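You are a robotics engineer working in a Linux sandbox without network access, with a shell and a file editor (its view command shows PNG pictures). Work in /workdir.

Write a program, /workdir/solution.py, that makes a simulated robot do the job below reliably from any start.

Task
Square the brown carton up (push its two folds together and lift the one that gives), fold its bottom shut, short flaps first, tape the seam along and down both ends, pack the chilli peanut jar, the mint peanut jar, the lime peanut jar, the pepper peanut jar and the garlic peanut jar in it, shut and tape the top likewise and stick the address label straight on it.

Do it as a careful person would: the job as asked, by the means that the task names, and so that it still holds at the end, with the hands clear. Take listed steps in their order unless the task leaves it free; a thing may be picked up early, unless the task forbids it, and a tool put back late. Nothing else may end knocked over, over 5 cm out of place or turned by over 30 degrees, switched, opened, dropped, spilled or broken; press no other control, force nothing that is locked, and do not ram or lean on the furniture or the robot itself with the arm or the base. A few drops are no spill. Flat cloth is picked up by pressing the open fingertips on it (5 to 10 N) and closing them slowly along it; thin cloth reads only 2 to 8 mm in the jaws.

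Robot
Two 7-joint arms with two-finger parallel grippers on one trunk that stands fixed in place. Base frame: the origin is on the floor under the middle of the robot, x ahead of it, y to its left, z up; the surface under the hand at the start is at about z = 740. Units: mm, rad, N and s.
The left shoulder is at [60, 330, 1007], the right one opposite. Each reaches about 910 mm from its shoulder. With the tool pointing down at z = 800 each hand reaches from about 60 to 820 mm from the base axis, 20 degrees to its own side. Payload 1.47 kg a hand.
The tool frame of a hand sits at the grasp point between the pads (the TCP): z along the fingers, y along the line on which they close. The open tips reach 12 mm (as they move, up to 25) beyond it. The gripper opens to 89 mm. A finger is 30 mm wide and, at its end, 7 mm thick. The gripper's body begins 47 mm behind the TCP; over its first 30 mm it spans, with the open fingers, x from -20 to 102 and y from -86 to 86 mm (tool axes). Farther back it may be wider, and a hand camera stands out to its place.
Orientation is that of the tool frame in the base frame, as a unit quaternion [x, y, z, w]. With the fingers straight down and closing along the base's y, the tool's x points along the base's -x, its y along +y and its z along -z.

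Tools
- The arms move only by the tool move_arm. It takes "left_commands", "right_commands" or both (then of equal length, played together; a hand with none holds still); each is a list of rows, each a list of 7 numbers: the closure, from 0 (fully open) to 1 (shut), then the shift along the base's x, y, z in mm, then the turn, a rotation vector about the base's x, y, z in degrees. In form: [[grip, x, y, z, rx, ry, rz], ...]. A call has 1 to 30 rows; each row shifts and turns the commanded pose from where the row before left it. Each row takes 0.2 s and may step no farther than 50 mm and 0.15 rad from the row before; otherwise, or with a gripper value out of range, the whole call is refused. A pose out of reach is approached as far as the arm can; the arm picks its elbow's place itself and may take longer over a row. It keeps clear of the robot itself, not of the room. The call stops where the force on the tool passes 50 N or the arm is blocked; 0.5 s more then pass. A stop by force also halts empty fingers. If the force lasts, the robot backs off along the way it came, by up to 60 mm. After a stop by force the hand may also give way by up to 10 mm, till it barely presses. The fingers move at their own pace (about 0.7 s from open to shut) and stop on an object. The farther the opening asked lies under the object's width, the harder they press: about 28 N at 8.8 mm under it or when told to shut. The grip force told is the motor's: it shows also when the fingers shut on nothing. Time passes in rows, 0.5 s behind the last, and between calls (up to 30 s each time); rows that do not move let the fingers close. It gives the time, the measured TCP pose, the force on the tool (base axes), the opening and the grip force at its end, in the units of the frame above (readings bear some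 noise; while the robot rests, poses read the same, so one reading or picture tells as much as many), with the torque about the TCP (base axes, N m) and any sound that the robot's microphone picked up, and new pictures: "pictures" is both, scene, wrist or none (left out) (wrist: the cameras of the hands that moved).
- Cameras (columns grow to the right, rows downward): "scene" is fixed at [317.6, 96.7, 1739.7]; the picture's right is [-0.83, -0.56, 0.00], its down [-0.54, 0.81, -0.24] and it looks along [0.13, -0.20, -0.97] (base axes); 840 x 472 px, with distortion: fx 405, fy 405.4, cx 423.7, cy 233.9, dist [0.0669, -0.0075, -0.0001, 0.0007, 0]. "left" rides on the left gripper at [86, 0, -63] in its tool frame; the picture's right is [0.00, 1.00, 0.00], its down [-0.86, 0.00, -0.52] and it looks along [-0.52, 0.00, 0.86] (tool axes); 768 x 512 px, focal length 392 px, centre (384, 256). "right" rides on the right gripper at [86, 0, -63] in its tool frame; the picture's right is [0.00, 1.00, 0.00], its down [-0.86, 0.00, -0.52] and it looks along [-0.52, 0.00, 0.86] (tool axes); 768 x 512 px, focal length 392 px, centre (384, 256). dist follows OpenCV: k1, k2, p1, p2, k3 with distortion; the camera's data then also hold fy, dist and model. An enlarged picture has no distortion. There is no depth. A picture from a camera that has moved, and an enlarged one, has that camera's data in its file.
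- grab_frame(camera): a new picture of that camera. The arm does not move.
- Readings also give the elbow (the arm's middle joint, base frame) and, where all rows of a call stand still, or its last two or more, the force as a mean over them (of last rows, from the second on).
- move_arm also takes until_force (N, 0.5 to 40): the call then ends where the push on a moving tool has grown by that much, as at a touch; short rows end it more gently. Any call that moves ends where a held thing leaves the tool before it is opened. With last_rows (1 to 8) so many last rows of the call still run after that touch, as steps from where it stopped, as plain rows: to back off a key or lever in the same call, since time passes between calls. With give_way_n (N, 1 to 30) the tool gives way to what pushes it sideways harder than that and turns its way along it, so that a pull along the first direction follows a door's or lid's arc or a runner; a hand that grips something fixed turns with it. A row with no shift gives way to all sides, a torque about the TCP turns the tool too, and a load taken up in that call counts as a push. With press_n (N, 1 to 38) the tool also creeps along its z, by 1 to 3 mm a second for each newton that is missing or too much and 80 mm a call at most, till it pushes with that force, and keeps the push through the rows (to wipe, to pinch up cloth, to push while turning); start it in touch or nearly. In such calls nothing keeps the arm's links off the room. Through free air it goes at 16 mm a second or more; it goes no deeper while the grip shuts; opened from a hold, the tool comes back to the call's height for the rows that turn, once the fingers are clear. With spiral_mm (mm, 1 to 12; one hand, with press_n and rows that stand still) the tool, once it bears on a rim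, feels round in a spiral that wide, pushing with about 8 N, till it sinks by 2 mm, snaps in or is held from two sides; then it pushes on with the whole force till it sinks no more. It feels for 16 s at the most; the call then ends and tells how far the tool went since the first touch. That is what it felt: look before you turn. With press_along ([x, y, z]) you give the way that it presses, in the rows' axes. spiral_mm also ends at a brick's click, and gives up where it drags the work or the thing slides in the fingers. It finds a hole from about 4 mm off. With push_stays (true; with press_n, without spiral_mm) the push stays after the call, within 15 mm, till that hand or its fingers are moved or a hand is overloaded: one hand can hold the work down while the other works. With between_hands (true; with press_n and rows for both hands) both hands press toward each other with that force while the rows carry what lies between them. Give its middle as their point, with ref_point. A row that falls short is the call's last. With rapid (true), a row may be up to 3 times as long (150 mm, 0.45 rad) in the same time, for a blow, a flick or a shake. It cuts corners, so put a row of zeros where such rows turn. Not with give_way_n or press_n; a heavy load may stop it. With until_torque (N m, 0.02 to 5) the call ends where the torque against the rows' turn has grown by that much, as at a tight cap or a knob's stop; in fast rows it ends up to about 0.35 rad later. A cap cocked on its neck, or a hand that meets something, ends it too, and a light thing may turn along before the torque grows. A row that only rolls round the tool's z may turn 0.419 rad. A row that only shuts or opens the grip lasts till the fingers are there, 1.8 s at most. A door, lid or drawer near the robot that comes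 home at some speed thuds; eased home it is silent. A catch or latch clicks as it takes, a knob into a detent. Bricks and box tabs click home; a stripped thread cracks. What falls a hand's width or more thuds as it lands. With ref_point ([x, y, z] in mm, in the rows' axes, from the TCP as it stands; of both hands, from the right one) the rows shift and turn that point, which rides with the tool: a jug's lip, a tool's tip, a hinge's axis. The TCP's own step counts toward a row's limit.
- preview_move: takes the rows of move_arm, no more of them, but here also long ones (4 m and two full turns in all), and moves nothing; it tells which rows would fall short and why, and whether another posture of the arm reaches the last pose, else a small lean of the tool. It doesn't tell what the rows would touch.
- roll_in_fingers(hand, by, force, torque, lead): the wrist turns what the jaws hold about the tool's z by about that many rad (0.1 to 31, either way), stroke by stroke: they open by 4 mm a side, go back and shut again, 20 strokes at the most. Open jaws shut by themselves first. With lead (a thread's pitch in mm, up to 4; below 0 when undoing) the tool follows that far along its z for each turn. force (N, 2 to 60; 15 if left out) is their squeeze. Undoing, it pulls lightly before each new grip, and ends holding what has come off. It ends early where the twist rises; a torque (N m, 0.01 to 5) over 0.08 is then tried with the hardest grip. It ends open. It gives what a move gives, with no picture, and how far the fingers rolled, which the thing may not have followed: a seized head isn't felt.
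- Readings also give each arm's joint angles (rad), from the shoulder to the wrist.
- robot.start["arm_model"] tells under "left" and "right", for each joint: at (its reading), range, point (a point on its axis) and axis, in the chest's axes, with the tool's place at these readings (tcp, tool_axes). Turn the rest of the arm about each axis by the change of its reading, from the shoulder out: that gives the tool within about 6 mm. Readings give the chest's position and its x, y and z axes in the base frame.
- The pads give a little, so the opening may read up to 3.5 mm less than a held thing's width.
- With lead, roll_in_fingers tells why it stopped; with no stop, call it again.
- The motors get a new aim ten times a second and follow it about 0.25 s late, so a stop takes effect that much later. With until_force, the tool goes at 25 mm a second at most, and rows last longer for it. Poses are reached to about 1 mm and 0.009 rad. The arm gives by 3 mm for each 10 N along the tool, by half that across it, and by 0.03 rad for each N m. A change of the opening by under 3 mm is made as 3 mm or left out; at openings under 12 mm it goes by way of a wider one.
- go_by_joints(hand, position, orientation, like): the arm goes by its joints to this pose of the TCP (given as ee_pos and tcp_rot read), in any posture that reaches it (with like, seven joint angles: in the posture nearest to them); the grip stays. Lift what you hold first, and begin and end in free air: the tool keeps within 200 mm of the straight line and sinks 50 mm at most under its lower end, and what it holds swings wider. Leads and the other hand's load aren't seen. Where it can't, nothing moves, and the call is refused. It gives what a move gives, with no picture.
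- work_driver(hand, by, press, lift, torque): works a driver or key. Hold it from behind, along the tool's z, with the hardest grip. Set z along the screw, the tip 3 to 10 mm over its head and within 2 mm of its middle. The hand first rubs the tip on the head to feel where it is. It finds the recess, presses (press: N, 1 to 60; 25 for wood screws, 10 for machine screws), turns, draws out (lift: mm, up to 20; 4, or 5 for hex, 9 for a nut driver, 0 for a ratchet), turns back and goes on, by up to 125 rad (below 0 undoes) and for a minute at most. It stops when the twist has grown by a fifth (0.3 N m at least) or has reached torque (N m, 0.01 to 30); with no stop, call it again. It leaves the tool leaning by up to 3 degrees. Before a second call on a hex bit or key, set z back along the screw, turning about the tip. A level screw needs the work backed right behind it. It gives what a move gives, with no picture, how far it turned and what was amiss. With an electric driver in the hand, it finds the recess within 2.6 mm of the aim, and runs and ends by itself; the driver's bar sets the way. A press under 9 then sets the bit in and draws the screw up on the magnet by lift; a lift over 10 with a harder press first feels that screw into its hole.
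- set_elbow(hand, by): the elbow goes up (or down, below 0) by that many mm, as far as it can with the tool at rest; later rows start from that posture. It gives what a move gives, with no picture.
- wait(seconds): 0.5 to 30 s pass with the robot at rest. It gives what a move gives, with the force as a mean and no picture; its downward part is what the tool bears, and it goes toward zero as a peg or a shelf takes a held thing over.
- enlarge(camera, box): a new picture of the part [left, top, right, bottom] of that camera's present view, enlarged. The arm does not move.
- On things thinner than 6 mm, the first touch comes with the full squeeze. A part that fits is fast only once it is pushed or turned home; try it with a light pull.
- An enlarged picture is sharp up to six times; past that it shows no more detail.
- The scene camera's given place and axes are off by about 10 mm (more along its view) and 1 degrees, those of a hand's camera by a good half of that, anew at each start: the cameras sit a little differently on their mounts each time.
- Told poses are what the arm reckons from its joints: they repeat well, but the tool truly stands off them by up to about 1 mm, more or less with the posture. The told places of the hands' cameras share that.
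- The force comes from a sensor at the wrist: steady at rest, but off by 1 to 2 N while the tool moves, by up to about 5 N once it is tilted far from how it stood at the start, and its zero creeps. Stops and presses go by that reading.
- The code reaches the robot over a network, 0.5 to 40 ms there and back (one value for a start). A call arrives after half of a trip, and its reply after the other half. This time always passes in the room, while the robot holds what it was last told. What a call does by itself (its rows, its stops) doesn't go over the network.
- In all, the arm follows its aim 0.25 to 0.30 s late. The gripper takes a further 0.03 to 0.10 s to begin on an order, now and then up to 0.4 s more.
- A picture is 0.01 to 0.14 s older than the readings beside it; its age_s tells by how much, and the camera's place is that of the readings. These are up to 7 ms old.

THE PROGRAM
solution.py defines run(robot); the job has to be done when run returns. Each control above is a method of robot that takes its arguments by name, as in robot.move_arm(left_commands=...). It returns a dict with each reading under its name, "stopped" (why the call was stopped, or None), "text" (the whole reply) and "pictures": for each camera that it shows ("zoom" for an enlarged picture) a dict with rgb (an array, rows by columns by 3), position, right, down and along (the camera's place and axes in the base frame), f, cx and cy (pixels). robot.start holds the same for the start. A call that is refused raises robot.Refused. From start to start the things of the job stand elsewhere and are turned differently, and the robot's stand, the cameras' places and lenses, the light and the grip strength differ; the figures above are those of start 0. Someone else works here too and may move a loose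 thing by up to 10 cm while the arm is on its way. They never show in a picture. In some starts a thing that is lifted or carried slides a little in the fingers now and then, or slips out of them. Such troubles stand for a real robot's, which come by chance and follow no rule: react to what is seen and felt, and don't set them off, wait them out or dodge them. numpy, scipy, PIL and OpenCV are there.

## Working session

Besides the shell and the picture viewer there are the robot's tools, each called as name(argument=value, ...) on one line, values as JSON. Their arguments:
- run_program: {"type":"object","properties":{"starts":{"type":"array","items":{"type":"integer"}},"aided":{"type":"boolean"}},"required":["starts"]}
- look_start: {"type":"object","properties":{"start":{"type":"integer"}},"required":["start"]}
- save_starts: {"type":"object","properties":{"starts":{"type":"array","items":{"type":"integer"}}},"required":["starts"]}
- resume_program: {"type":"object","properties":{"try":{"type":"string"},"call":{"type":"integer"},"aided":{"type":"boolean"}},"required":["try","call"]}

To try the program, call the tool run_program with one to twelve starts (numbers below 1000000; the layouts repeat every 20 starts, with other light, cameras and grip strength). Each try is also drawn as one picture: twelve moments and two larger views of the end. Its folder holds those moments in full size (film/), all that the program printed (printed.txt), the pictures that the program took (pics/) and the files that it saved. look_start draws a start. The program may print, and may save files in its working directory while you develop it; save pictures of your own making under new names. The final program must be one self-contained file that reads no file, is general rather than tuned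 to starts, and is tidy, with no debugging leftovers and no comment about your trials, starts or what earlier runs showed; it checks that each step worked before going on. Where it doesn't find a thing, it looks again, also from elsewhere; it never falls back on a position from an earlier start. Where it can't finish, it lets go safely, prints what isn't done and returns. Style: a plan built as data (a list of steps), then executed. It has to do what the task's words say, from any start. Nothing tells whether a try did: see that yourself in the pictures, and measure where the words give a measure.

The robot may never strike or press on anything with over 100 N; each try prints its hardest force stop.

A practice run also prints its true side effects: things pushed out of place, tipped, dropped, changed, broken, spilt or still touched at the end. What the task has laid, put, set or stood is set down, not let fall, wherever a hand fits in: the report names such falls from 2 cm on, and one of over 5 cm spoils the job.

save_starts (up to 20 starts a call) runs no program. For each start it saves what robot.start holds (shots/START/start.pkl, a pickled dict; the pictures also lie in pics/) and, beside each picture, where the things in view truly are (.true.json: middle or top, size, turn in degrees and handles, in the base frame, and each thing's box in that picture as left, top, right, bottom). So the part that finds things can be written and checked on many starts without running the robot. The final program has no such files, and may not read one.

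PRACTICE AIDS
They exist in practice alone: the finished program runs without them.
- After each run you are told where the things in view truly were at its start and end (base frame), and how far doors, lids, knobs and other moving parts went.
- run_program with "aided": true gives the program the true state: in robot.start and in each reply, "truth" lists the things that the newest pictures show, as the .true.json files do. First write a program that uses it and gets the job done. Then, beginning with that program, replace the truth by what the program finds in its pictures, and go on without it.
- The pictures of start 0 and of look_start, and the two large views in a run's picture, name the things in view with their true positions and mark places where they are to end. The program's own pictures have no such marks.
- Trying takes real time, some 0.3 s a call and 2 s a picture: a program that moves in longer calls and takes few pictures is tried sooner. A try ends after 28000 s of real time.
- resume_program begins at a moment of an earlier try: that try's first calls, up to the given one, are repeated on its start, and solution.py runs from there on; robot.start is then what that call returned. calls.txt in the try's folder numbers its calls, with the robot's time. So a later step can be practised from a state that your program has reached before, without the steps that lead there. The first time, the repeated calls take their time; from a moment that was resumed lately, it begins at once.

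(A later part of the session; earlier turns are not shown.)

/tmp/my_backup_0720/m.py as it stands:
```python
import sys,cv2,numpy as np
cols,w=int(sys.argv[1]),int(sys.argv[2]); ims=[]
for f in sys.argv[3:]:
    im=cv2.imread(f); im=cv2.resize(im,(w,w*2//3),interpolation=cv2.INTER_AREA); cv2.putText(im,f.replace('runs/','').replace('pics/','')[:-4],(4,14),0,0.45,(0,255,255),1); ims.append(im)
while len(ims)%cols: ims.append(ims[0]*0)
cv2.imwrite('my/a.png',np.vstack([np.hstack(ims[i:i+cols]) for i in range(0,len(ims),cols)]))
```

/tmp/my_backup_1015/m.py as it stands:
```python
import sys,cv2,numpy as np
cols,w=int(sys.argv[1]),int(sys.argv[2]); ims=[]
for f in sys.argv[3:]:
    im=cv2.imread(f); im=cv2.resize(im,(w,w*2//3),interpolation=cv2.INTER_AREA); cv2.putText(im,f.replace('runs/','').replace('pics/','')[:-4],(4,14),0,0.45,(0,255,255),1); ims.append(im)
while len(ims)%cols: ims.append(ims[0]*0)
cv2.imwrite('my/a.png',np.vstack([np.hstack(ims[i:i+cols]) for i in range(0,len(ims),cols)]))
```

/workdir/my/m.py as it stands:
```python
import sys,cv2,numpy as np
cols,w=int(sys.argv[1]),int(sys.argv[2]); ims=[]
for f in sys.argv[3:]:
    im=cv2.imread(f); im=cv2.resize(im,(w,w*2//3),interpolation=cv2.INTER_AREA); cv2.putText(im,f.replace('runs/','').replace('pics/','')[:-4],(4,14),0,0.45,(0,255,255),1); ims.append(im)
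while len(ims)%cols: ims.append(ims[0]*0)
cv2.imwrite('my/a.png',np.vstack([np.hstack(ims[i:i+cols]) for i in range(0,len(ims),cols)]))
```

View /workdir/my/a.png

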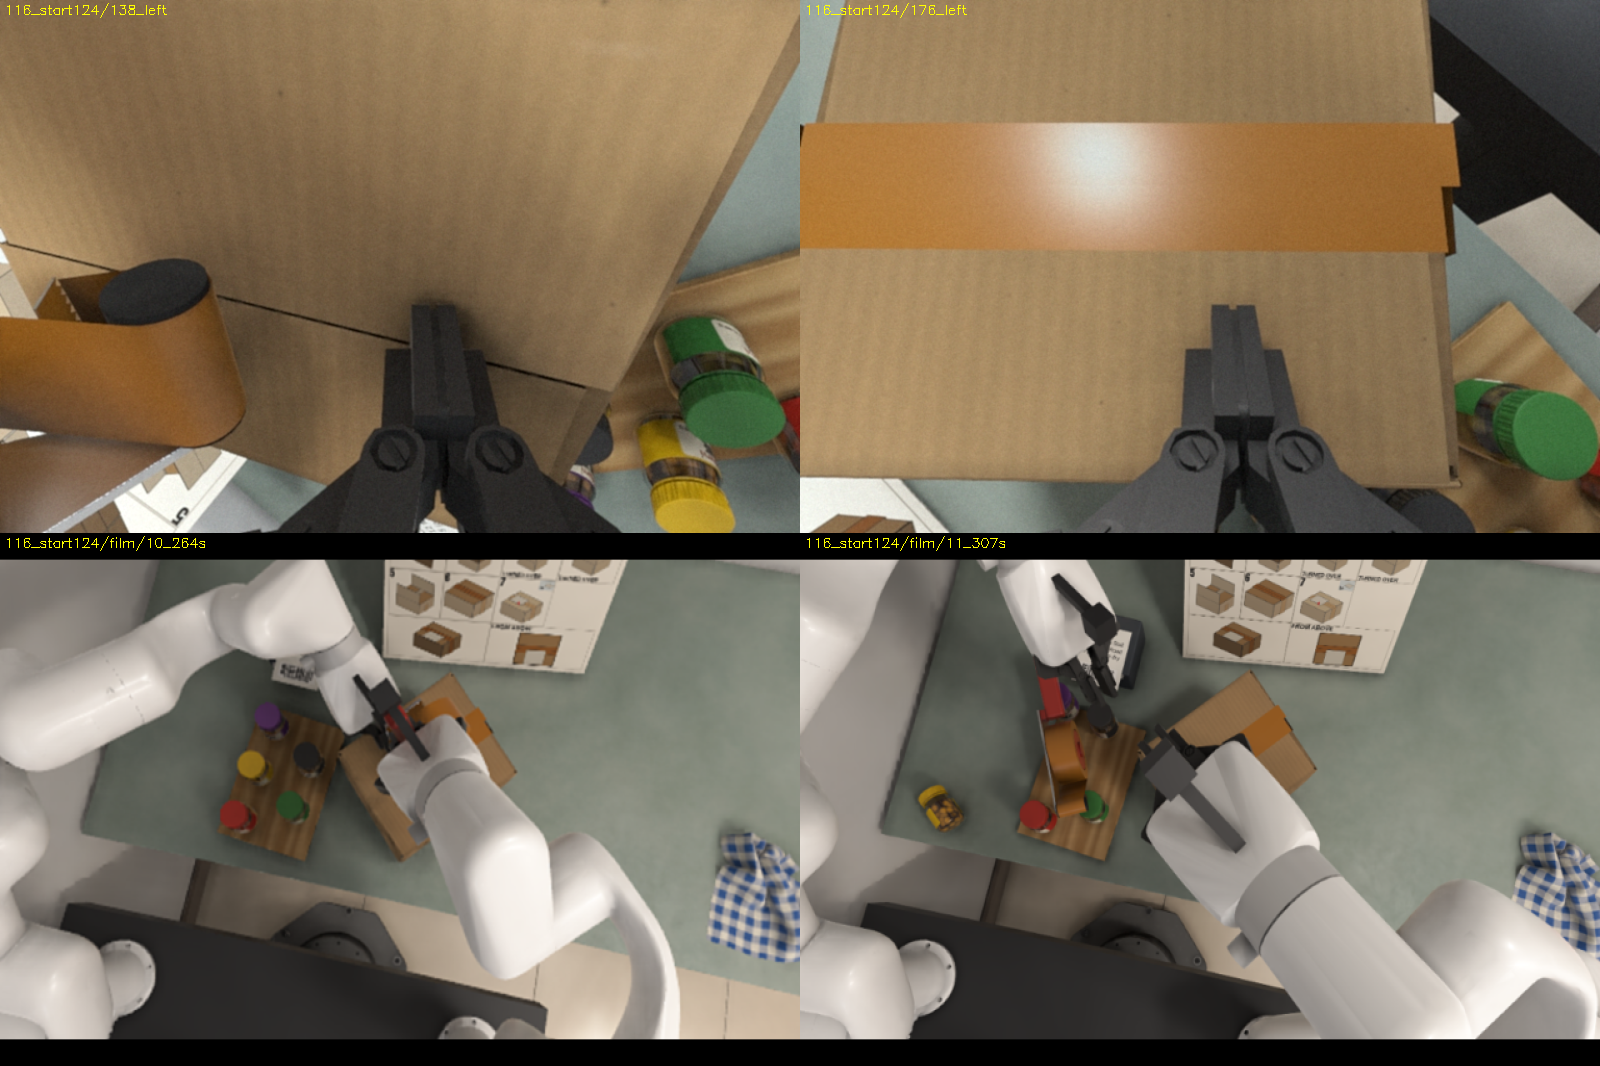

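```bash
cd /workdir; python3 my/m.py 2 700 runs/116_start124/pics/135_left.png runs/116_start124/pics/138_left.png runs/116_start123/pics/135_left.png runs/116_start124/pics/125_right.png; sed -n 98,126p runs/116_start124/calls.txt | tr '\n' ';'; echo; sed -n 98,141p runs/116_start123/calls.txt | tr '\n' ';'; cat my/res.sh my/mk.sh my/h.sh
```

```text
98 200.1 s go_by_joints;99 201.7 s move_arm;100 202.7 s wait;101 202.8 s grab_frame;102 207.2 s move_arm;103 208.3 s move_arm;104 209.5 s move_arm;105 211.8 s move_arm;106 218.4 s move_arm;107 222.7 s move_arm;108 226.3 s move_arm;109 227.3 s wait;110 227.4 s grab_frame;111 228.8 s move_arm;112 229.8 s wait;113 229.8 s grab_frame;114 235.4 s move_arm;115 236.4 s wait;116 238.0 s move_arm;117 239.7 s move_arm;118 241.3 s move_arm;119 245.4 s move_arm;120 246.4 s wait;121 247.6 s move_arm;122 249.3 s move_arm;123 251.3 s move_arm;124 253.8 s move_arm;125 254.9 s wait;126 256.6 s move_arm;
98 203.2 s go_by_joints;99 204.7 s move_arm;100 205.7 s wait;101 205.8 s grab_frame;102 208.7 s move_arm;103 209.8 s move_arm;104 211.0 s move_arm;105 214.1 s move_arm;106 220.8 s move_arm;107 225.1 s move_arm;108 228.7 s move_arm;109 229.7 s wait;110 229.8 s grab_frame;111 235.1 s move_arm;112 236.2 s wait;113 237.7 s move_arm;114 239.5 s move_arm;115 241.0 s move_arm;116 244.4 s move_arm;117 245.4 s wait;118 246.6 s move_arm;119 248.3 s move_arm;120 250.3 s move_arm;121 252.9 s move_arm;122 253.9 s wait;123 255.7 s move_arm;124 256.8 s move_arm;125 259.2 s move_arm;126 262.5 s move_arm;127 265.3 s move_arm;128 268.2 s move_arm;129 272.4 s move_arm;130 273.4 s wait;131 274.8 s move_arm;132 275.7 s move_arm;133 278.1 s move_arm;134 281.3 s move_arm;135 283.2 s move_arm;136 284.6 s move_arm;137 286.3 s move_arm;138 289.2 s move_arm;139 290.3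 s wait;140 290.3 s grab_frame;141 296.9 s move_arm;#!/bin/bash
# usage: my/res.sh RUN JOBN FIRST LAST [CALL] : builds solution.py that resumes from the dumped state, at PLAN[FIRST..LAST]
cd /workdir; d=$(ls -d runs/$1* | head -1); n=${5:-$2}
printf 'STATE = %s\ndef run(robot):\n    resume(robot, STATE, %s, %s)\n' "$(cat $d/job_$2.txt)" $3 $4 | my/mk.sh $(basename $d) $n
#!/bin/bash
# usage: my/mk.sh TRY CALL [calls to draw] < tail.py
cd /workdir; cat my/p0_core.py my/p1_*.py my/p2_*.py my/p3_*.py my/dev2.py my/true_see.py - > solution.py; python3 my/fake.py "$@"
#!/bin/bash
# usage: my/h.sh HARNESS FUNC RUN JOBN CALL ARGS
cd /workdir; (cat my/$1; printf 'STATE = %s\ndef run(robot):\n    %s(robot, STATE, %s)\n' "$(cat runs/$3/job_$4.txt)" $2 "$6") | my/mk.sh $3 $5 | grep -v "link 8" | cut -c1-200 | head -30
```

View /workdir/my/a.png

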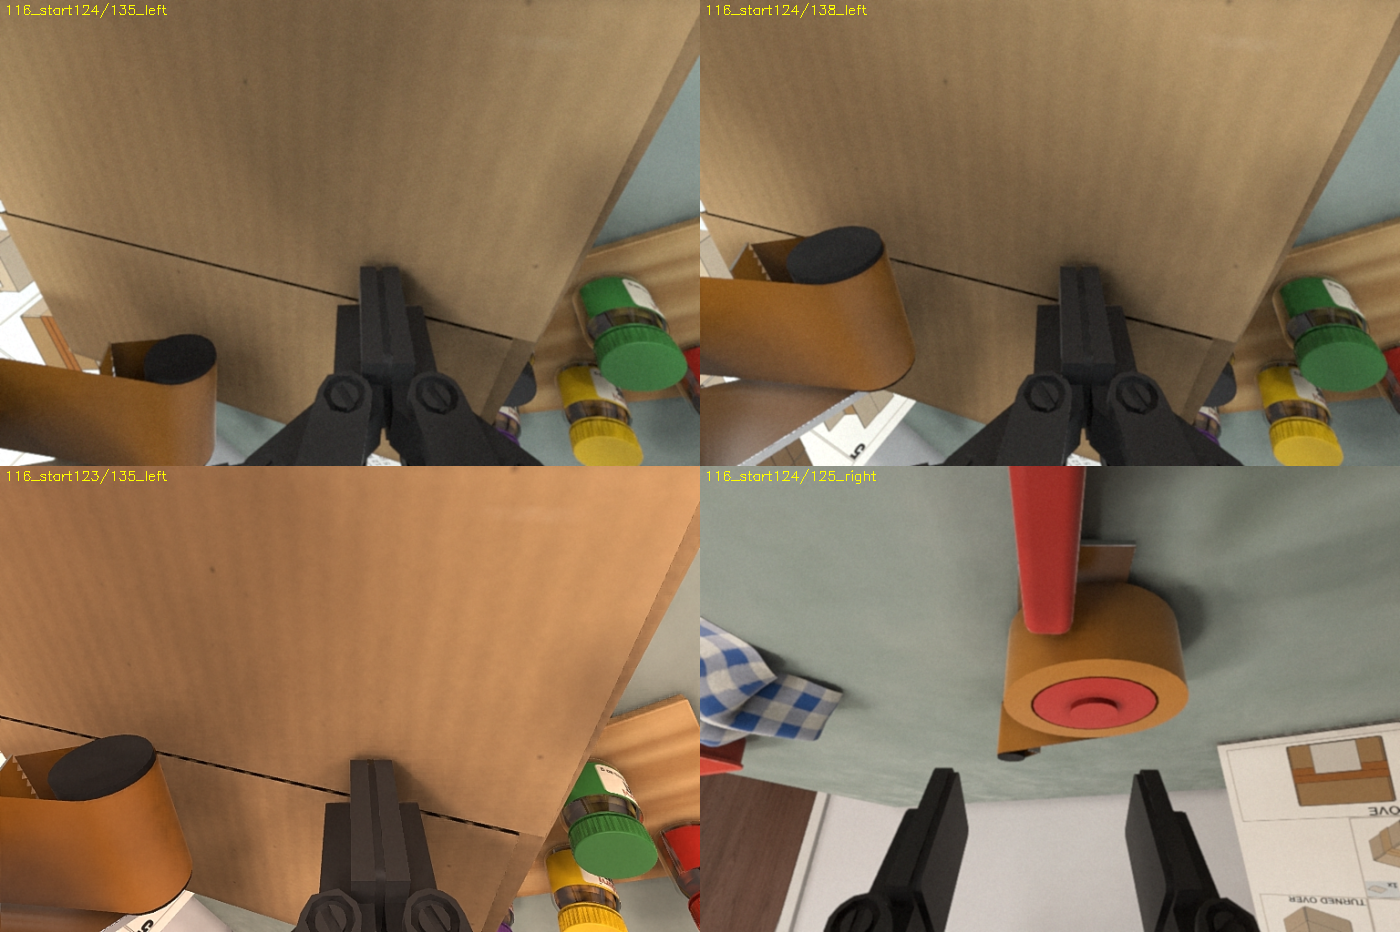

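```bash
cd /workdir; cat runs/116_start127/printed.txt | cut -c1-200; sed -n 98,150p runs/116_start127/calls.txt | tr '\n' ';'; echo; ls runs/116_start127/pics/*.png | tail -8; python3 my/m.py 3 560 $(ls runs/116_start127/pics/*.png | tail -5) runs/116_start127/film/11*
```

```text
Trying again: the tape gun has slipped out of the fingers.
Stopped: a pose is out of reach.
Not done: take the tape gun; tape its bottom; put the tape gun back; check the tape on its bottom; turn it over; draw it near the jars; make room for packing; pack the chilli peanut jar; pack the mint
98 200.0 s grab_frame;99 203.8 s move_arm;100 204.9 s move_arm;101 206.1 s move_arm;102 208.5 s move_arm;103 215.1 s move_arm;104 217.9 s move_arm;105 218.7 s move_arm;106 221.8 s go_by_joints;107 221.8 s grab_frame;108 223.9 s go_by_joints;109 223.9 s grab_frame;110 225.3 s go_by_joints;111 225.3 s grab_frame;112 260.9 s go_by_joints;113 262.7 s move_arm;114 263.7 s wait;115 263.7 s grab_frame;116 266.3 s move_arm;117 266.3 s grab_frame;118 270.4 s move_arm;119 271.9 s move_arm;120 273.7 s move_arm;121 274.9 s move_arm;
runs/116_start127/pics/095_right.png
runs/116_start127/pics/116_left.png
runs/116_start127/pics/121_right.png
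runs/116_start127/pics/131_right.png
runs/116_start127/pics/133_right.png
runs/116_start127/pics/135_right.png
runs/116_start127/pics/140_right.png
runs/116_start127/pics/142_right.png
```

View /workdir/my/a.png

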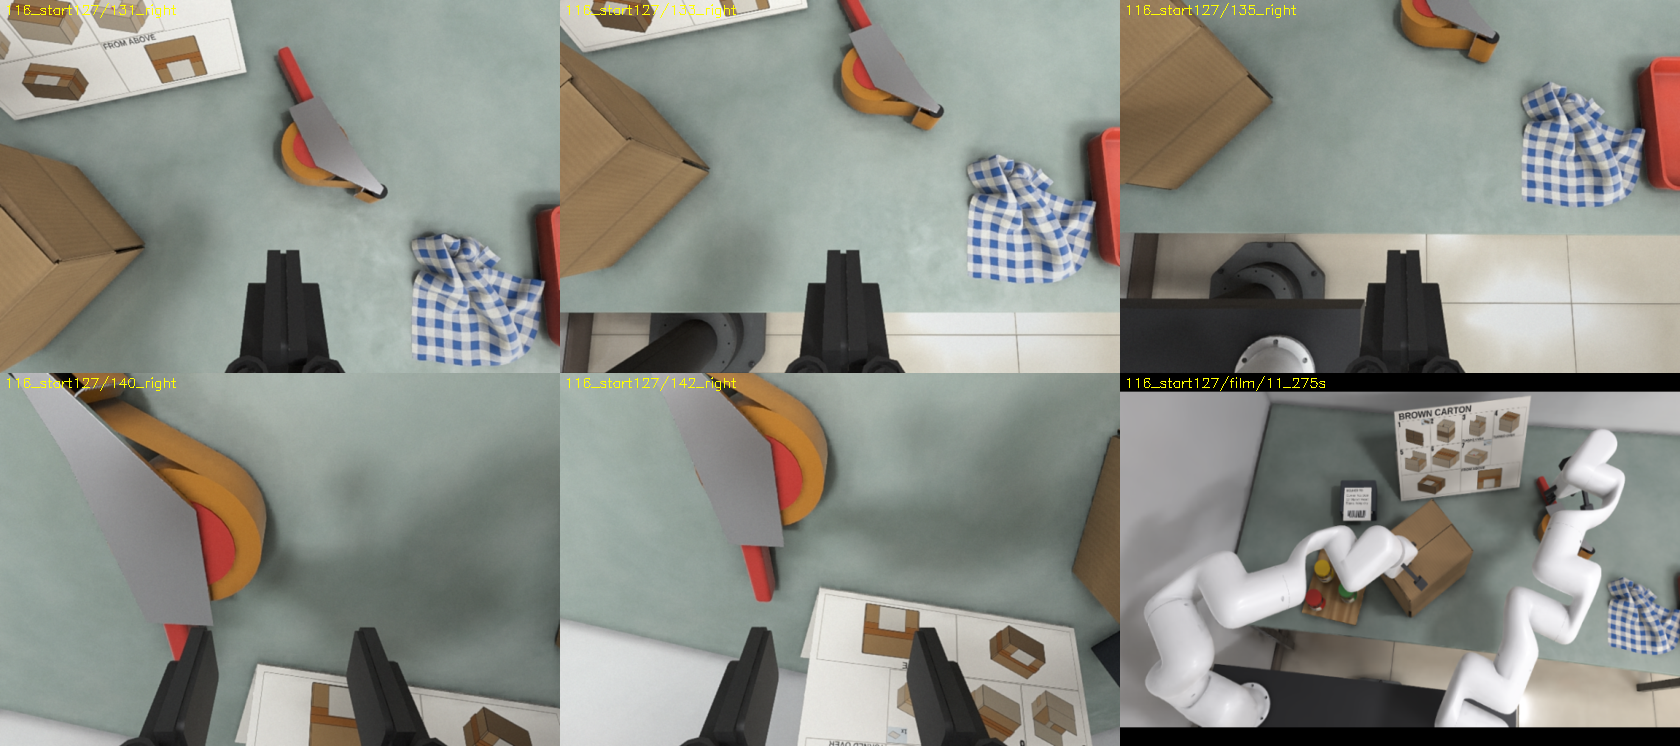

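```bash
cd /workdir; cat my/p2_c.py; cat /tmp/gd.py; cat my/gunh.py
```

```text
# ---------------------------------------------------------------- turning over, packing


def quarter_turn(job, middle, there, roll, extent, name):
    """Clasps the carton by its end walls, lifts it, rolls it by a quarter turn and sets it down."""
    arms, style = job.arms, Clasp(45, DOWN, AHEAD)
    body = box(extent[0], (-LONG - 2, LONG + 2), V(0, extent[1]) + TABLE - middle.origin[2], 5)

    def above(frame):
        return both_clasp([(frame.shifted(0, 0, 130), roll + 10)], END_WALL + 40, style)

    for h, (pose,) in above(middle).items():
        arms.swing(h, pose, POSTURES[h + name])
    middle = job.close_in(Shape('carton', [('brown', body)], 20), middle, above)
    arms.go(**both_clasp([(middle, roll)], END_WALL + 16, style), step=20)
    move_clasped(arms, middle, there, roll, 90, TABLE + 178, END_WALL, style)
    arms.go(**both_clasp([(there.shifted(0, 0, 40), roll + 80)], END_WALL + 22, style), step=20)
    away = [(there.at_height(TABLE + 230), roll + 70), (there.at_height(TABLE + 270), -30)]
    arms.go(**both_clasp(away, END_WALL + 40, style))


def turn_over(job):
    """Turns the carton onto its taped bottom, in two quarter turns about its long axis."""
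    middle = Frame((*job.carton.origin[:2], TABLE + 130), job.carton.yaw + 90)
    lying = Frame((470, -218, TABLE + 97), 20)
    quarter_turn(job, middle, lying, -40, ((-SHORT - 2, SHORT + 2), 198), ' at end')
    quarter_turn(job, lying, lying.at_height(TABLE + 68), -55, ((-130, 68), 197), ' at lying end')
    job.carton = Frame((*lying.origin[:2], UPRIGHT), lying.yaw - 90)


JAR_GRIP, LYING_GRIP = 48.0, 33.0   # the height of the TCP on a standing and on a lying jar
JAR_OPEN, LYING_OPEN, JAR_LET_GO = 70.0, 63.0, 60.0
JAR_HELD = 49.3                     # the opening asked of fingers that hold a jar
FLOOR, OVER_FLAPS = TABLE + 8, UPRIGHT + FLAP + 35
# Each jar's place in the carton: u, v, where the hand's camera faces (all in the carton's axes) and the hand's lean.
SLOTS = {
    'chilli': (73, 3, 167, -18),
    'mint': (0, 3, 15, 12),
    'lime': (-62, 4, 0, -10),
    'pepper': (31, 60, -90, -18),
    'garlic': (31, -49, 90, -11),
}
LAID, STOOD = Frame((600, 335, TABLE), 35), Frame((550, 300, TABLE), 8)   # where a fallen jar is laid and stood up


def at_jar(foot, facing, lean, opening=JAR_OPEN, height=JAR_GRIP):
    """The pose that has the fingers round a jar."""
    return Pose(V(*foot) + height * UP, rz(facing + 180) @ ry(lean) @ DOWN, opening)


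def room_at(job, name, pose):
    """How far, up to 14 mm, a hand at a jar keeps from the other jars, the carton, the label feeder and the wall."""
    points = hand_outline(pose)
    blocks = (job.carton, (LONG + 4, SHORT + 4, FLAP + 6)), (job.label.shifted(15, 0, -40), (75, 80, 42))
    gaps = [(np.abs(frame.local(points)) - size).max(1).min() - 5 for frame, size in blocks]
    gaps += [SIDE_WALL - 10 - points[:, 1].max(), SIDE_WALL - 110 - pose.wrist()[1]]
    return min(*gaps, *gaps_to_jars(job, points, name), 14)


def watch_carton(job):
    """Takes the right hand out of the left one's way, to where its camera sees the whole carton."""
    job.arms.shift('right', V(0, -120, 30))
    job.arms.swing('right', eye_on(job.carton.point(0, 0, 30), 460, job.carton.yaw + 180, 48), POSTURES['over label'])


def follow_carton(job):
    """Notes a new place of the open carton if both cameras see it there; the jar in the hand hides part of it."""
    left, right = [standing(job.carton, FLAP).locate(job.look(h), job.carton, 110, 20)[0] for h in HANDS]
    if left.near(right, 12, 5) and not any(seen.near(job.carton, 12) for seen in (left, right)):
        job.carton = left.toward(right, 0.5)


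def swing_over(arms, pose):
    """Takes the left hand over a pose, high enough for a jar to clear the flaps; near the wall the elbow draws in."""
    x, y, _ = pose.p
    if x < TABLE_EDGE or y > SIDE_WALL - 120:
        raise Failed('the hand has no room over the jar')
    facing = np.degrees(np.arctan2(pose.R[1, 0], pose.R[0, 0]))
    elbow = np.interp(max(y, pose.wrist()[1]), (200, 320), (0, -0.5))
    posture = POSTURES['over jars'] + V(0, 0, elbow, 0, 0, 0, np.radians(wrap(facing - bearing('left', pose.p))))
    arms.rise('left', OVER_FLAPS + JAR_GRIP)
    arms.swing('left', pose._replace(p=V(x, y, OVER_FLAPS + JAR_GRIP)), posture)


def grip_jar(arms, name, pose):
    """Brings the open fingers down to the pose, feeling their way, shuts them on a jar and lifts it a little."""
    if arms.move('left', pose.shifted(60 * UP), pose, step=5, rest=1, until_force=5):
        arms.shift('left', 60 * UP, step=15)
        raise Missed('something is in the way of the fingers')
    arms.grasp('left', name + ' jar', 2 * JAR_RADIUS, JAR_HELD)
    width = arms.opening('left')
    arms.shift('left', 20 * UP, step=8)
    show(arms, 'lifted %.1f' % arms.reply['left_finger_force'] if not DRY else '', ['left'])
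    if arms.opening('left') < width - 1.2:
        set_jar_down(arms, pose)
        raise Missed('the %s jar has slid to the fingertips' % name)


def set_jar_down(arms, pose):
    """Lowers the jar until it touches, at about the pose given, and lets go of it."""
    arms.move('left', pose.opened(JAR_HELD).shifted(30 * UP), step=15, rest=1)
    arms.tare('left')
    if not arms.move('left', pose.opened(JAR_HELD).shifted(-10 * UP), step=3, until_force=3) and not DRY:
        arms.check_hold('left')
    show(arms, 'touch', ['left'])
    arms.release('left', JAR_LET_GO)
    arms.move('left', pose.opened(JAR_LET_GO).shifted(60 * UP), step=10)


def fallen(name):
    """A jar on its side, with x toward its bottom: its lid, and the whole of it."""
    colour = 'dark' if name == 'pepper' else LIDS[name].colour
    lid = V(*[(x, LID_RADIUS * sin(a), JAR_RADIUS + LID_RADIUS * cos(a))
              for x in (-38, -23) for a in range(-60, 61, 15)])
    body = drum(0, 0, JAR_RADIUS - 1, (-36, 36)) @ ry(90).T + JAR_RADIUS * UP
    return Shape('fallen %s jar' % name, [(colour, lid), ('mottled ' + colour, body)], 12, -0.05)


def on_side(jar, height, offset, lean):
    """The pose that has the fingers round a fallen jar, by the offset from its middle toward its bottom."""
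    facing = bearing('left', jar.origin) + np.clip(wrap(jar.yaw - bearing('left', jar.origin)), -165, 160)
    return at_jar(jar.point(offset, 0, 0), facing, lean, LYING_OPEN, height)


def draw_jar_clear(job, name, jar):
    """Sets the half-open fingertips astride a fallen jar and draws it toward where there is most room round it."""
    def astride(offset, tilt):
        axis = on_side(Frame(jar.origin, wrap(jar.yaw, 180)), JAR_RADIUS, offset, 0)
        R = axis.R @ rx(tilt)
        return Pose(axis.p - (tips(36) + 19) * R[:, 2], R, 36)

    def room(way):
        return sum(room_at(job, name, on_side(jar, LYING_GRIP, 0, 0).shifted(t * way)) for t in (0.3, 0.6, 1))

    arms = job.arms
    pose = max((astride(*how) for how in product((0, -18, 18), (0, 12, -12, 24, -24))),
               key=lambda pose: min(room_at(job, name, pose), 3))
    way = max((rz(a) @ V(50, 0, 0) for a in range(0, 360, 20)), key=room)
    swing_over(arms, pose.shifted(way))
    arms.move('left', pose.shifted(90 * UP), pose.shifted(45 * UP), step=15)
    arms.bear_down('left', 65, 7)
    show(arms, 'astride %s' % way, ['left'])
    arms.shift('left', way, step=4, rest=2, until_force=15)
    arms.shift('left', 90 * UP, step=10)
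    return Frame(jar.origin + way, jar.yaw)


def stand_jar_up(job, name, jar):
    """Lays a fallen jar where there is room, takes it anew with a slanting hand and stands it up."""
    arms, shape, grip = job.arms, fallen(name), None

    def merit(pose):
        wrist = pose.wrist() - SHOULDERS['left']
        return min(room_at(job, name, pose), np.linalg.norm(wrist) - 280, 690 - np.linalg.norm(wrist + 240 * UP), 5)

    def above(jar):
        nonlocal grip
        grips = product((LYING_GRIP, LYING_GRIP + 8), (0, 18, -8), (0, 15, -15, 30, 45))
        grip = max(grips, key=lambda grip: merit(on_side(jar, *grip)))
        print('   grip', grip, merit(on_side(jar, *grip)))  #dev
        swing_over(arms, on_side(jar, *grip))
        return dict(left=[on_side(jar, *grip).shifted(100 * UP)])

    jar = job.close_in(shape, jar, above, reach=36, swing=40)
    for _ in range(2):
        if room_at(job, name, on_side(jar, *grip)) < 0:
            jar = job.close_in(shape, draw_jar_clear(job, name, jar), above, reach=60, swing=40)
    grip_jar(arms, name, on_side(jar, *grip))
    swing_over(arms, on_side(LAID, *grip))
    set_jar_down(arms, on_side(LAID, *grip))
    jar = job.close_in(shape, LAID, lambda jar: dict(left=[on_side(jar, 130, 0, 20)]), reach=60, swing=40)
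    arms.move('left', on_side(jar, 120, -3, 55), turn=5)
    grip_jar(arms, name, on_side(jar, LYING_GRIP, -3, 55))
    arms.move('left', *[at_jar(STOOD.origin, STOOD.yaw, lean, JAR_HELD, 100) for lean in (10, -35)], step=15, turn=5)
    set_jar_down(arms, at_jar(STOOD.origin, STOOD.yaw, -35, height=JAR_HEIGHT / 2 + 3))
    arms.move('left', at_jar(STOOD.origin, STOOD.yaw, -10, height=170))
    return STOOD


def search_jar(job, name):
    """Looks over the board and the table for a jar, stands it up if it has fallen, and returns where it stands."""
    sights = []
    for y in (120, 350):
        swing_over(job.arms, at_jar((490, y - 60, TABLE), 90, 20))
        sights.append((job.look('left'), Frame((490, y, 0), 0)))

    def best(shape, heights, swing):
        found = [shape.locate(views, middle.at_height(z), 180, swing) for views, middle in sights for z in heights]
        seen, fit = max(found, key=lambda pair: pair[1])
        return seen if fit > shape.least_fit else None

    if seen := best(LIDS[name], (TABLE, BOARD), 0):
        return seen
    if seen := best(fallen(name), [(TABLE + BOARD) / 2], 180):
        return stand_jar_up(job, name, seen)
    raise Failed('the %s jar is not to be found' % name)


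def take_jar(job, name):
    """Takes a jar from above, with the lean that it needs in the carton."""
    arms, (_, _, turn, lean), facing = job.arms, SLOTS[name], None

    def merit(jar, facing):
        return room_at(job, name, at_jar(jar.origin, facing, lean)) - 0.02 * abs(facing - job.carton.yaw - turn)

    def above(jar):
        nonlocal facing
        facing = max(bearing('left', jar.origin) + np.arange(-165, 136, 15), key=lambda facing: merit(jar, facing))
        print('   facing', name, round(facing), round(room_at(job, name, at_jar(jar.origin, facing, lean, JAR_OPEN)), 1))  #dev
        swing_over(arms, at_jar(jar.origin, facing, lean))
        return dict(left=[at_jar(jar.origin + 90 * UP, facing, lean)])

    for _ in range(5):
        try:
            job.jars[name] = job.close_in(LIDS[name], job.jars[name], above, swing=0)
        except Unseen:
            job.jars[name] = search_jar(job, name)
            continue
        if not jars_moved(job):
            return grip_jar(arms, name, at_jar(job.jars[name].origin, facing, lean))
    raise Failed('the %s jar cannot be taken' % name)


def pack_jar(job, name):
    """Stands a jar at its place in the carton, and looks that it stands there."""
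    arms, (u, v, turn, lean) = job.arms, SLOTS[name]
    take_jar(job, name)
    aim = at_jar(job.carton.point(u, v, 0), job.carton.yaw + turn, lean)
    try:
        swing_over(arms, aim)
    except Missed:    # a jar that slips out over its place may still stand there
        if np.hypot(*(arms.place('left') - aim.p)[:2]) > 40:
            raise
    follow_carton(job)
    slot = job.carton.at_height(FLOOR).shifted(u, v, 0)
    down, over = [at_jar(slot.at_height(z).origin, slot.yaw + turn, lean, JAR_HELD) for z in (FLOOR, OVER_FLAPS)]
    if arms.holds['left']:
        with suppress(Missed):
            arms.move('left', over, step=15)
            set_jar_down(arms, down)
    arms.move('left', over.opened(JAR_LET_GO), step=25, rest=1)
    job.find(LIDS[name], slot, 'left', reach=24, swing=0)
    del job.jars[name]
def run(robot):
    import os, sys
    job = Job(robot, state=dict(STATE, gun_home=STATE['gun']))
    global spot_gun
    real = spot_gun
    cases = eval(os.environ['CASES'])
    for c in cases:
        sys.stdout.write(f'case {c} from call {job.robot.n}\n')
        seq = [(Frame((*c[:2], 769), c[2]), RESTS[c[3]]), (job.gun_home, FLAT)]
        def spot_gun(job):
            real(job); return seq.pop(0)
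        bring_gun_home(job)
def tell(job):
    if DRY: return
    job.robot.grab_frame(camera='scene'); t = job.robot.truth.get('red tape gun', {})
    print('  TRUE', job.robot.n, 'red tape gun' in job.robot.seen, {k: v for k, v in t.items() if k not in ('name', 'size', 'box')})
def unroll(job, rest):
    arms = job.arms
    gun, now = job.gun, 'flat'
    def above(gun):
        arms.swing('right', over_gun(gun, 250, 54, AHEAD), POSTURES['over fallen gun']); return dict(right=[over_gun(gun, 140, 54, AHEAD)])
    gun = job.close_in(GUN, gun, above)
    up, width = (14, HANDLE_WIDTH + 4) if now == 'on edge' else (0, HANDLE_WIDTH)
    grasp_gun(arms, over_gun(gun, up, 54, AHEAD), width)
    arms.shift('right', 70 * UP, step=8)
    if isinstance(rest, Frame):
        arms.move('right', *[over_gun(gun.toward(rest, t), 70, 0, AHEAD) for t in (0.25, 0.5, 0.75, 1)], step=25, turn=5.5)
        with suppress(OutOfReach): lay_gun(arms, over_gun(rest, 0, 54, AHEAD))
        return
    P = ROLLING_PLACE
    arms.move('right', over_gun(P, 110, 0, AHEAD), over_gun(P, 130, 0, rx(60) @ AHEAD), over_gun(P, 185, 0, rx(128) @ AHEAD), step=15, turn=5, rest=1)
    arms.release('right', 70)
    arms.move('right', arms.aim['right'].shifted(40 * UP), over_gun(P, 220, 70, rx(70) @ AHEAD), over_gun(P, 220, 70, AHEAD), step=25)
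def drop(job, k):
    arms = job.arms
    arms.swing('right', over_gun(job.gun, 200, 0), POSTURES['over gun'])
    gun = job.close_in(GUN, job.gun, lambda frame: dict(right=[over_gun(frame, 110, 54)]))
    grasp_gun(arms, over_gun(gun, 0, 54))
    arms.move('right', over_gun(gun, 70, 0), step=8)
    track = arms.spell_out({'right': [*gun_way(job.carton), roller_at(job.carton, 60, 57, -20), roller_at(job.carton, 5, 35, -15)]}, 25, 5.5)['right']
    if k < 0:
        F = Frame((520, -470, TABLE), -42) if k == -1 else Frame((410, -440, TABLE), -50)
        arms.move('right', *gun_way(job.carton)[:3], roller_at(F, 0, 200, -41), roller_at(F, 0, 75, -41), step=25, turn=5.5, rest=1); arms.tare('right')
        arms.shift('right', -50 * UP, step=3, until_force=3.5); arms.release('right', 44)
        arms.shift('right', -70 * arms.aim['right'].R[:, 2], step=8)
        if k == -2:
            gun, rest = spot_gun(job)
            if DRY: gun = Frame((540, -560, 769), 130)
            arms.swing('right', gun.hand((-30, 0, 250), AHEAD), POSTURES['over fallen gun'] + V(0, 0, 0, 0, 0, 0, -2.6))
            arms.move('right', gun.hand((-20, 0, 190), AHEAD), gun.hand((-70, 0, 105), AHEAD), gun.hand((-115, 0, 55), AHEAD), gun.hand((-150, 0, 50), ry(-10) @ AHEAD), gun.hand((-130, 0, 150), AHEAD), step=8)
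        return
    print('DROP', k, 'of', len(track), track[k].p)
    arms.holds['right'] = None
    arms.go(right=track[:k] + [track[k].opened(30)] * 2 + [track[k].opened(80)], rest=5)
def guntests(robot, state, tests):
    state = dict(state, gun_home=state['gun']); del state['aim']
    job = Job(robot, state=state)
    for test in tests:
        print('TEST', test, job.robot.n)
        try:
            with suppress(Missed):
                for what in test:
                    drop(job, what) if isinstance(what, int) else unroll(job, Frame((*what[:2], TABLE + 29), what[2]) if isinstance(what, tuple) else what)
            tell(job)
            bring_gun_home(job)
        except Failed as e: print('FAILED', e); job.robot.grab_frame(camera='right'); tell(job); return
        tell(job)
```

```bash
cd /workdir; cat runs/116_start130/printed.txt | cut -c1-260; sed -n 10,60p runs/116_start130/calls.txt | tr '\n' ';'; echo; tail -42 runs/116_start130/calls.txt | tr '\n' ';'; python3 my/m.py 4 480 $(ls runs/116_start130/pics/*.png | tail -15) runs/116_start130/film/11*
```

```text
Trying again: stopped in row 5 (right hand): the force on the tool passed its limit at 50 N (the readings are from after the stop); the commanded pose is now the measured one.
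Trying again: the pepper jar has slipped out of the fingers.
Stopped: the fallen pepper jar is not to be seen.
Not done: pack the pepper peanut jar; pack the garlic peanut jar; square the carton for shutting its top; fold its top shut; take the tape gun; tape its top; put the tape gun back; check the tape on its top; peel the address label off its feeder; stick it on t
10 46.9 s go_by_joints;11 48.5 s move_arm;12 49.5 s wait;13 49.5 s grab_frame;14 49.5 s grab_frame;15 50.9 s grab_frame;16 51.1 s grab_frame;17 54.3 s move_arm;18 55.3 s wait;19 58.2 s move_arm;20 60.2 s move_arm;21 61.6 s move_arm;22 63.1 s move_arm;23 64.9 s move_arm;24 66.5 s move_arm;25 68.0 s move_arm;26 69.6 s move_arm;27 71.1 s move_arm;28 75.5 s move_arm;29 77.8 s move_arm;30 78.6 s move_arm;31 79.6 s go_by_joints;32 80.7 s go_by_joints;33 82.2 s move_arm;34 83.2 s wait;35 83.3 s grab_frame;36 83.3 s grab_frame;37 85.4 s move_arm;38 86.4 s wait;39 86.4 s grab_frame;40 86.5 s grab_frame;41 87.9 s grab_frame;42 88.1 s grab_frame;43 91.1 s move_arm;44 92.1 s wait;45 95.0 s move_arm;46 97.0 s move_arm;47 98.2 s move_arm;48 99.7 s move_arm;49 101.5 s move_arm;50 103.2 s move_arm;51 104.8 s move_arm;52 106.4 s move_arm;53 107.9 s move_arm;54 109.5 s move_arm;55 111.1 s move_arm;56 112.6 s move_arm;57 115.9 s move_arm;58 116.9 s wait;59 118.1 s move_arm;60 119.3 s move_arm;
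335 610.5 s move_arm;336 611.5 s wait;337 611.5 s grab_frame;338 613.2 s move_arm;339 613.2 s grab_frame;340 615.1 s move_arm;341 619.0 s go_by_joints;342 622.0 s move_arm;343 623.0 s wait;344 624.8 s move_arm;345 626.0 s move_arm;346 627.1 s move_arm;347 628.3 s move_arm;348 629.5 s move_arm;349 633.0 s move_arm;350 635.4 s move_arm;351 636.8 s move_arm;352 640.6 s go_by_joints;353 642.4 s move_arm;354 643.4 s wait;355 643.4 s grab_frame;356 645.6 s move_arm;357 647.2 s go_by_joints;358 649.0 s move_arm;359 650.0 s wait;360 650.0 s grab_frame;361 651.8 s move_arm;362 651.8 s grab_frame;363 653.7 s move_arm;364 654.8 s go_by_joints;365 656.6 s move_arm;366 657.6 s wait;367 657.6 s grab_frame;368 659.7 s move_arm;369 659.7 s grab_frame;370 661.6 s move_arm;371 661.6 s grab_frame;372 663.8 s move_arm;373 663.8 s grab_frame;374 665.4 s move_arm;375 666.4 s move_arm;376 668.5 s move_arm;
```

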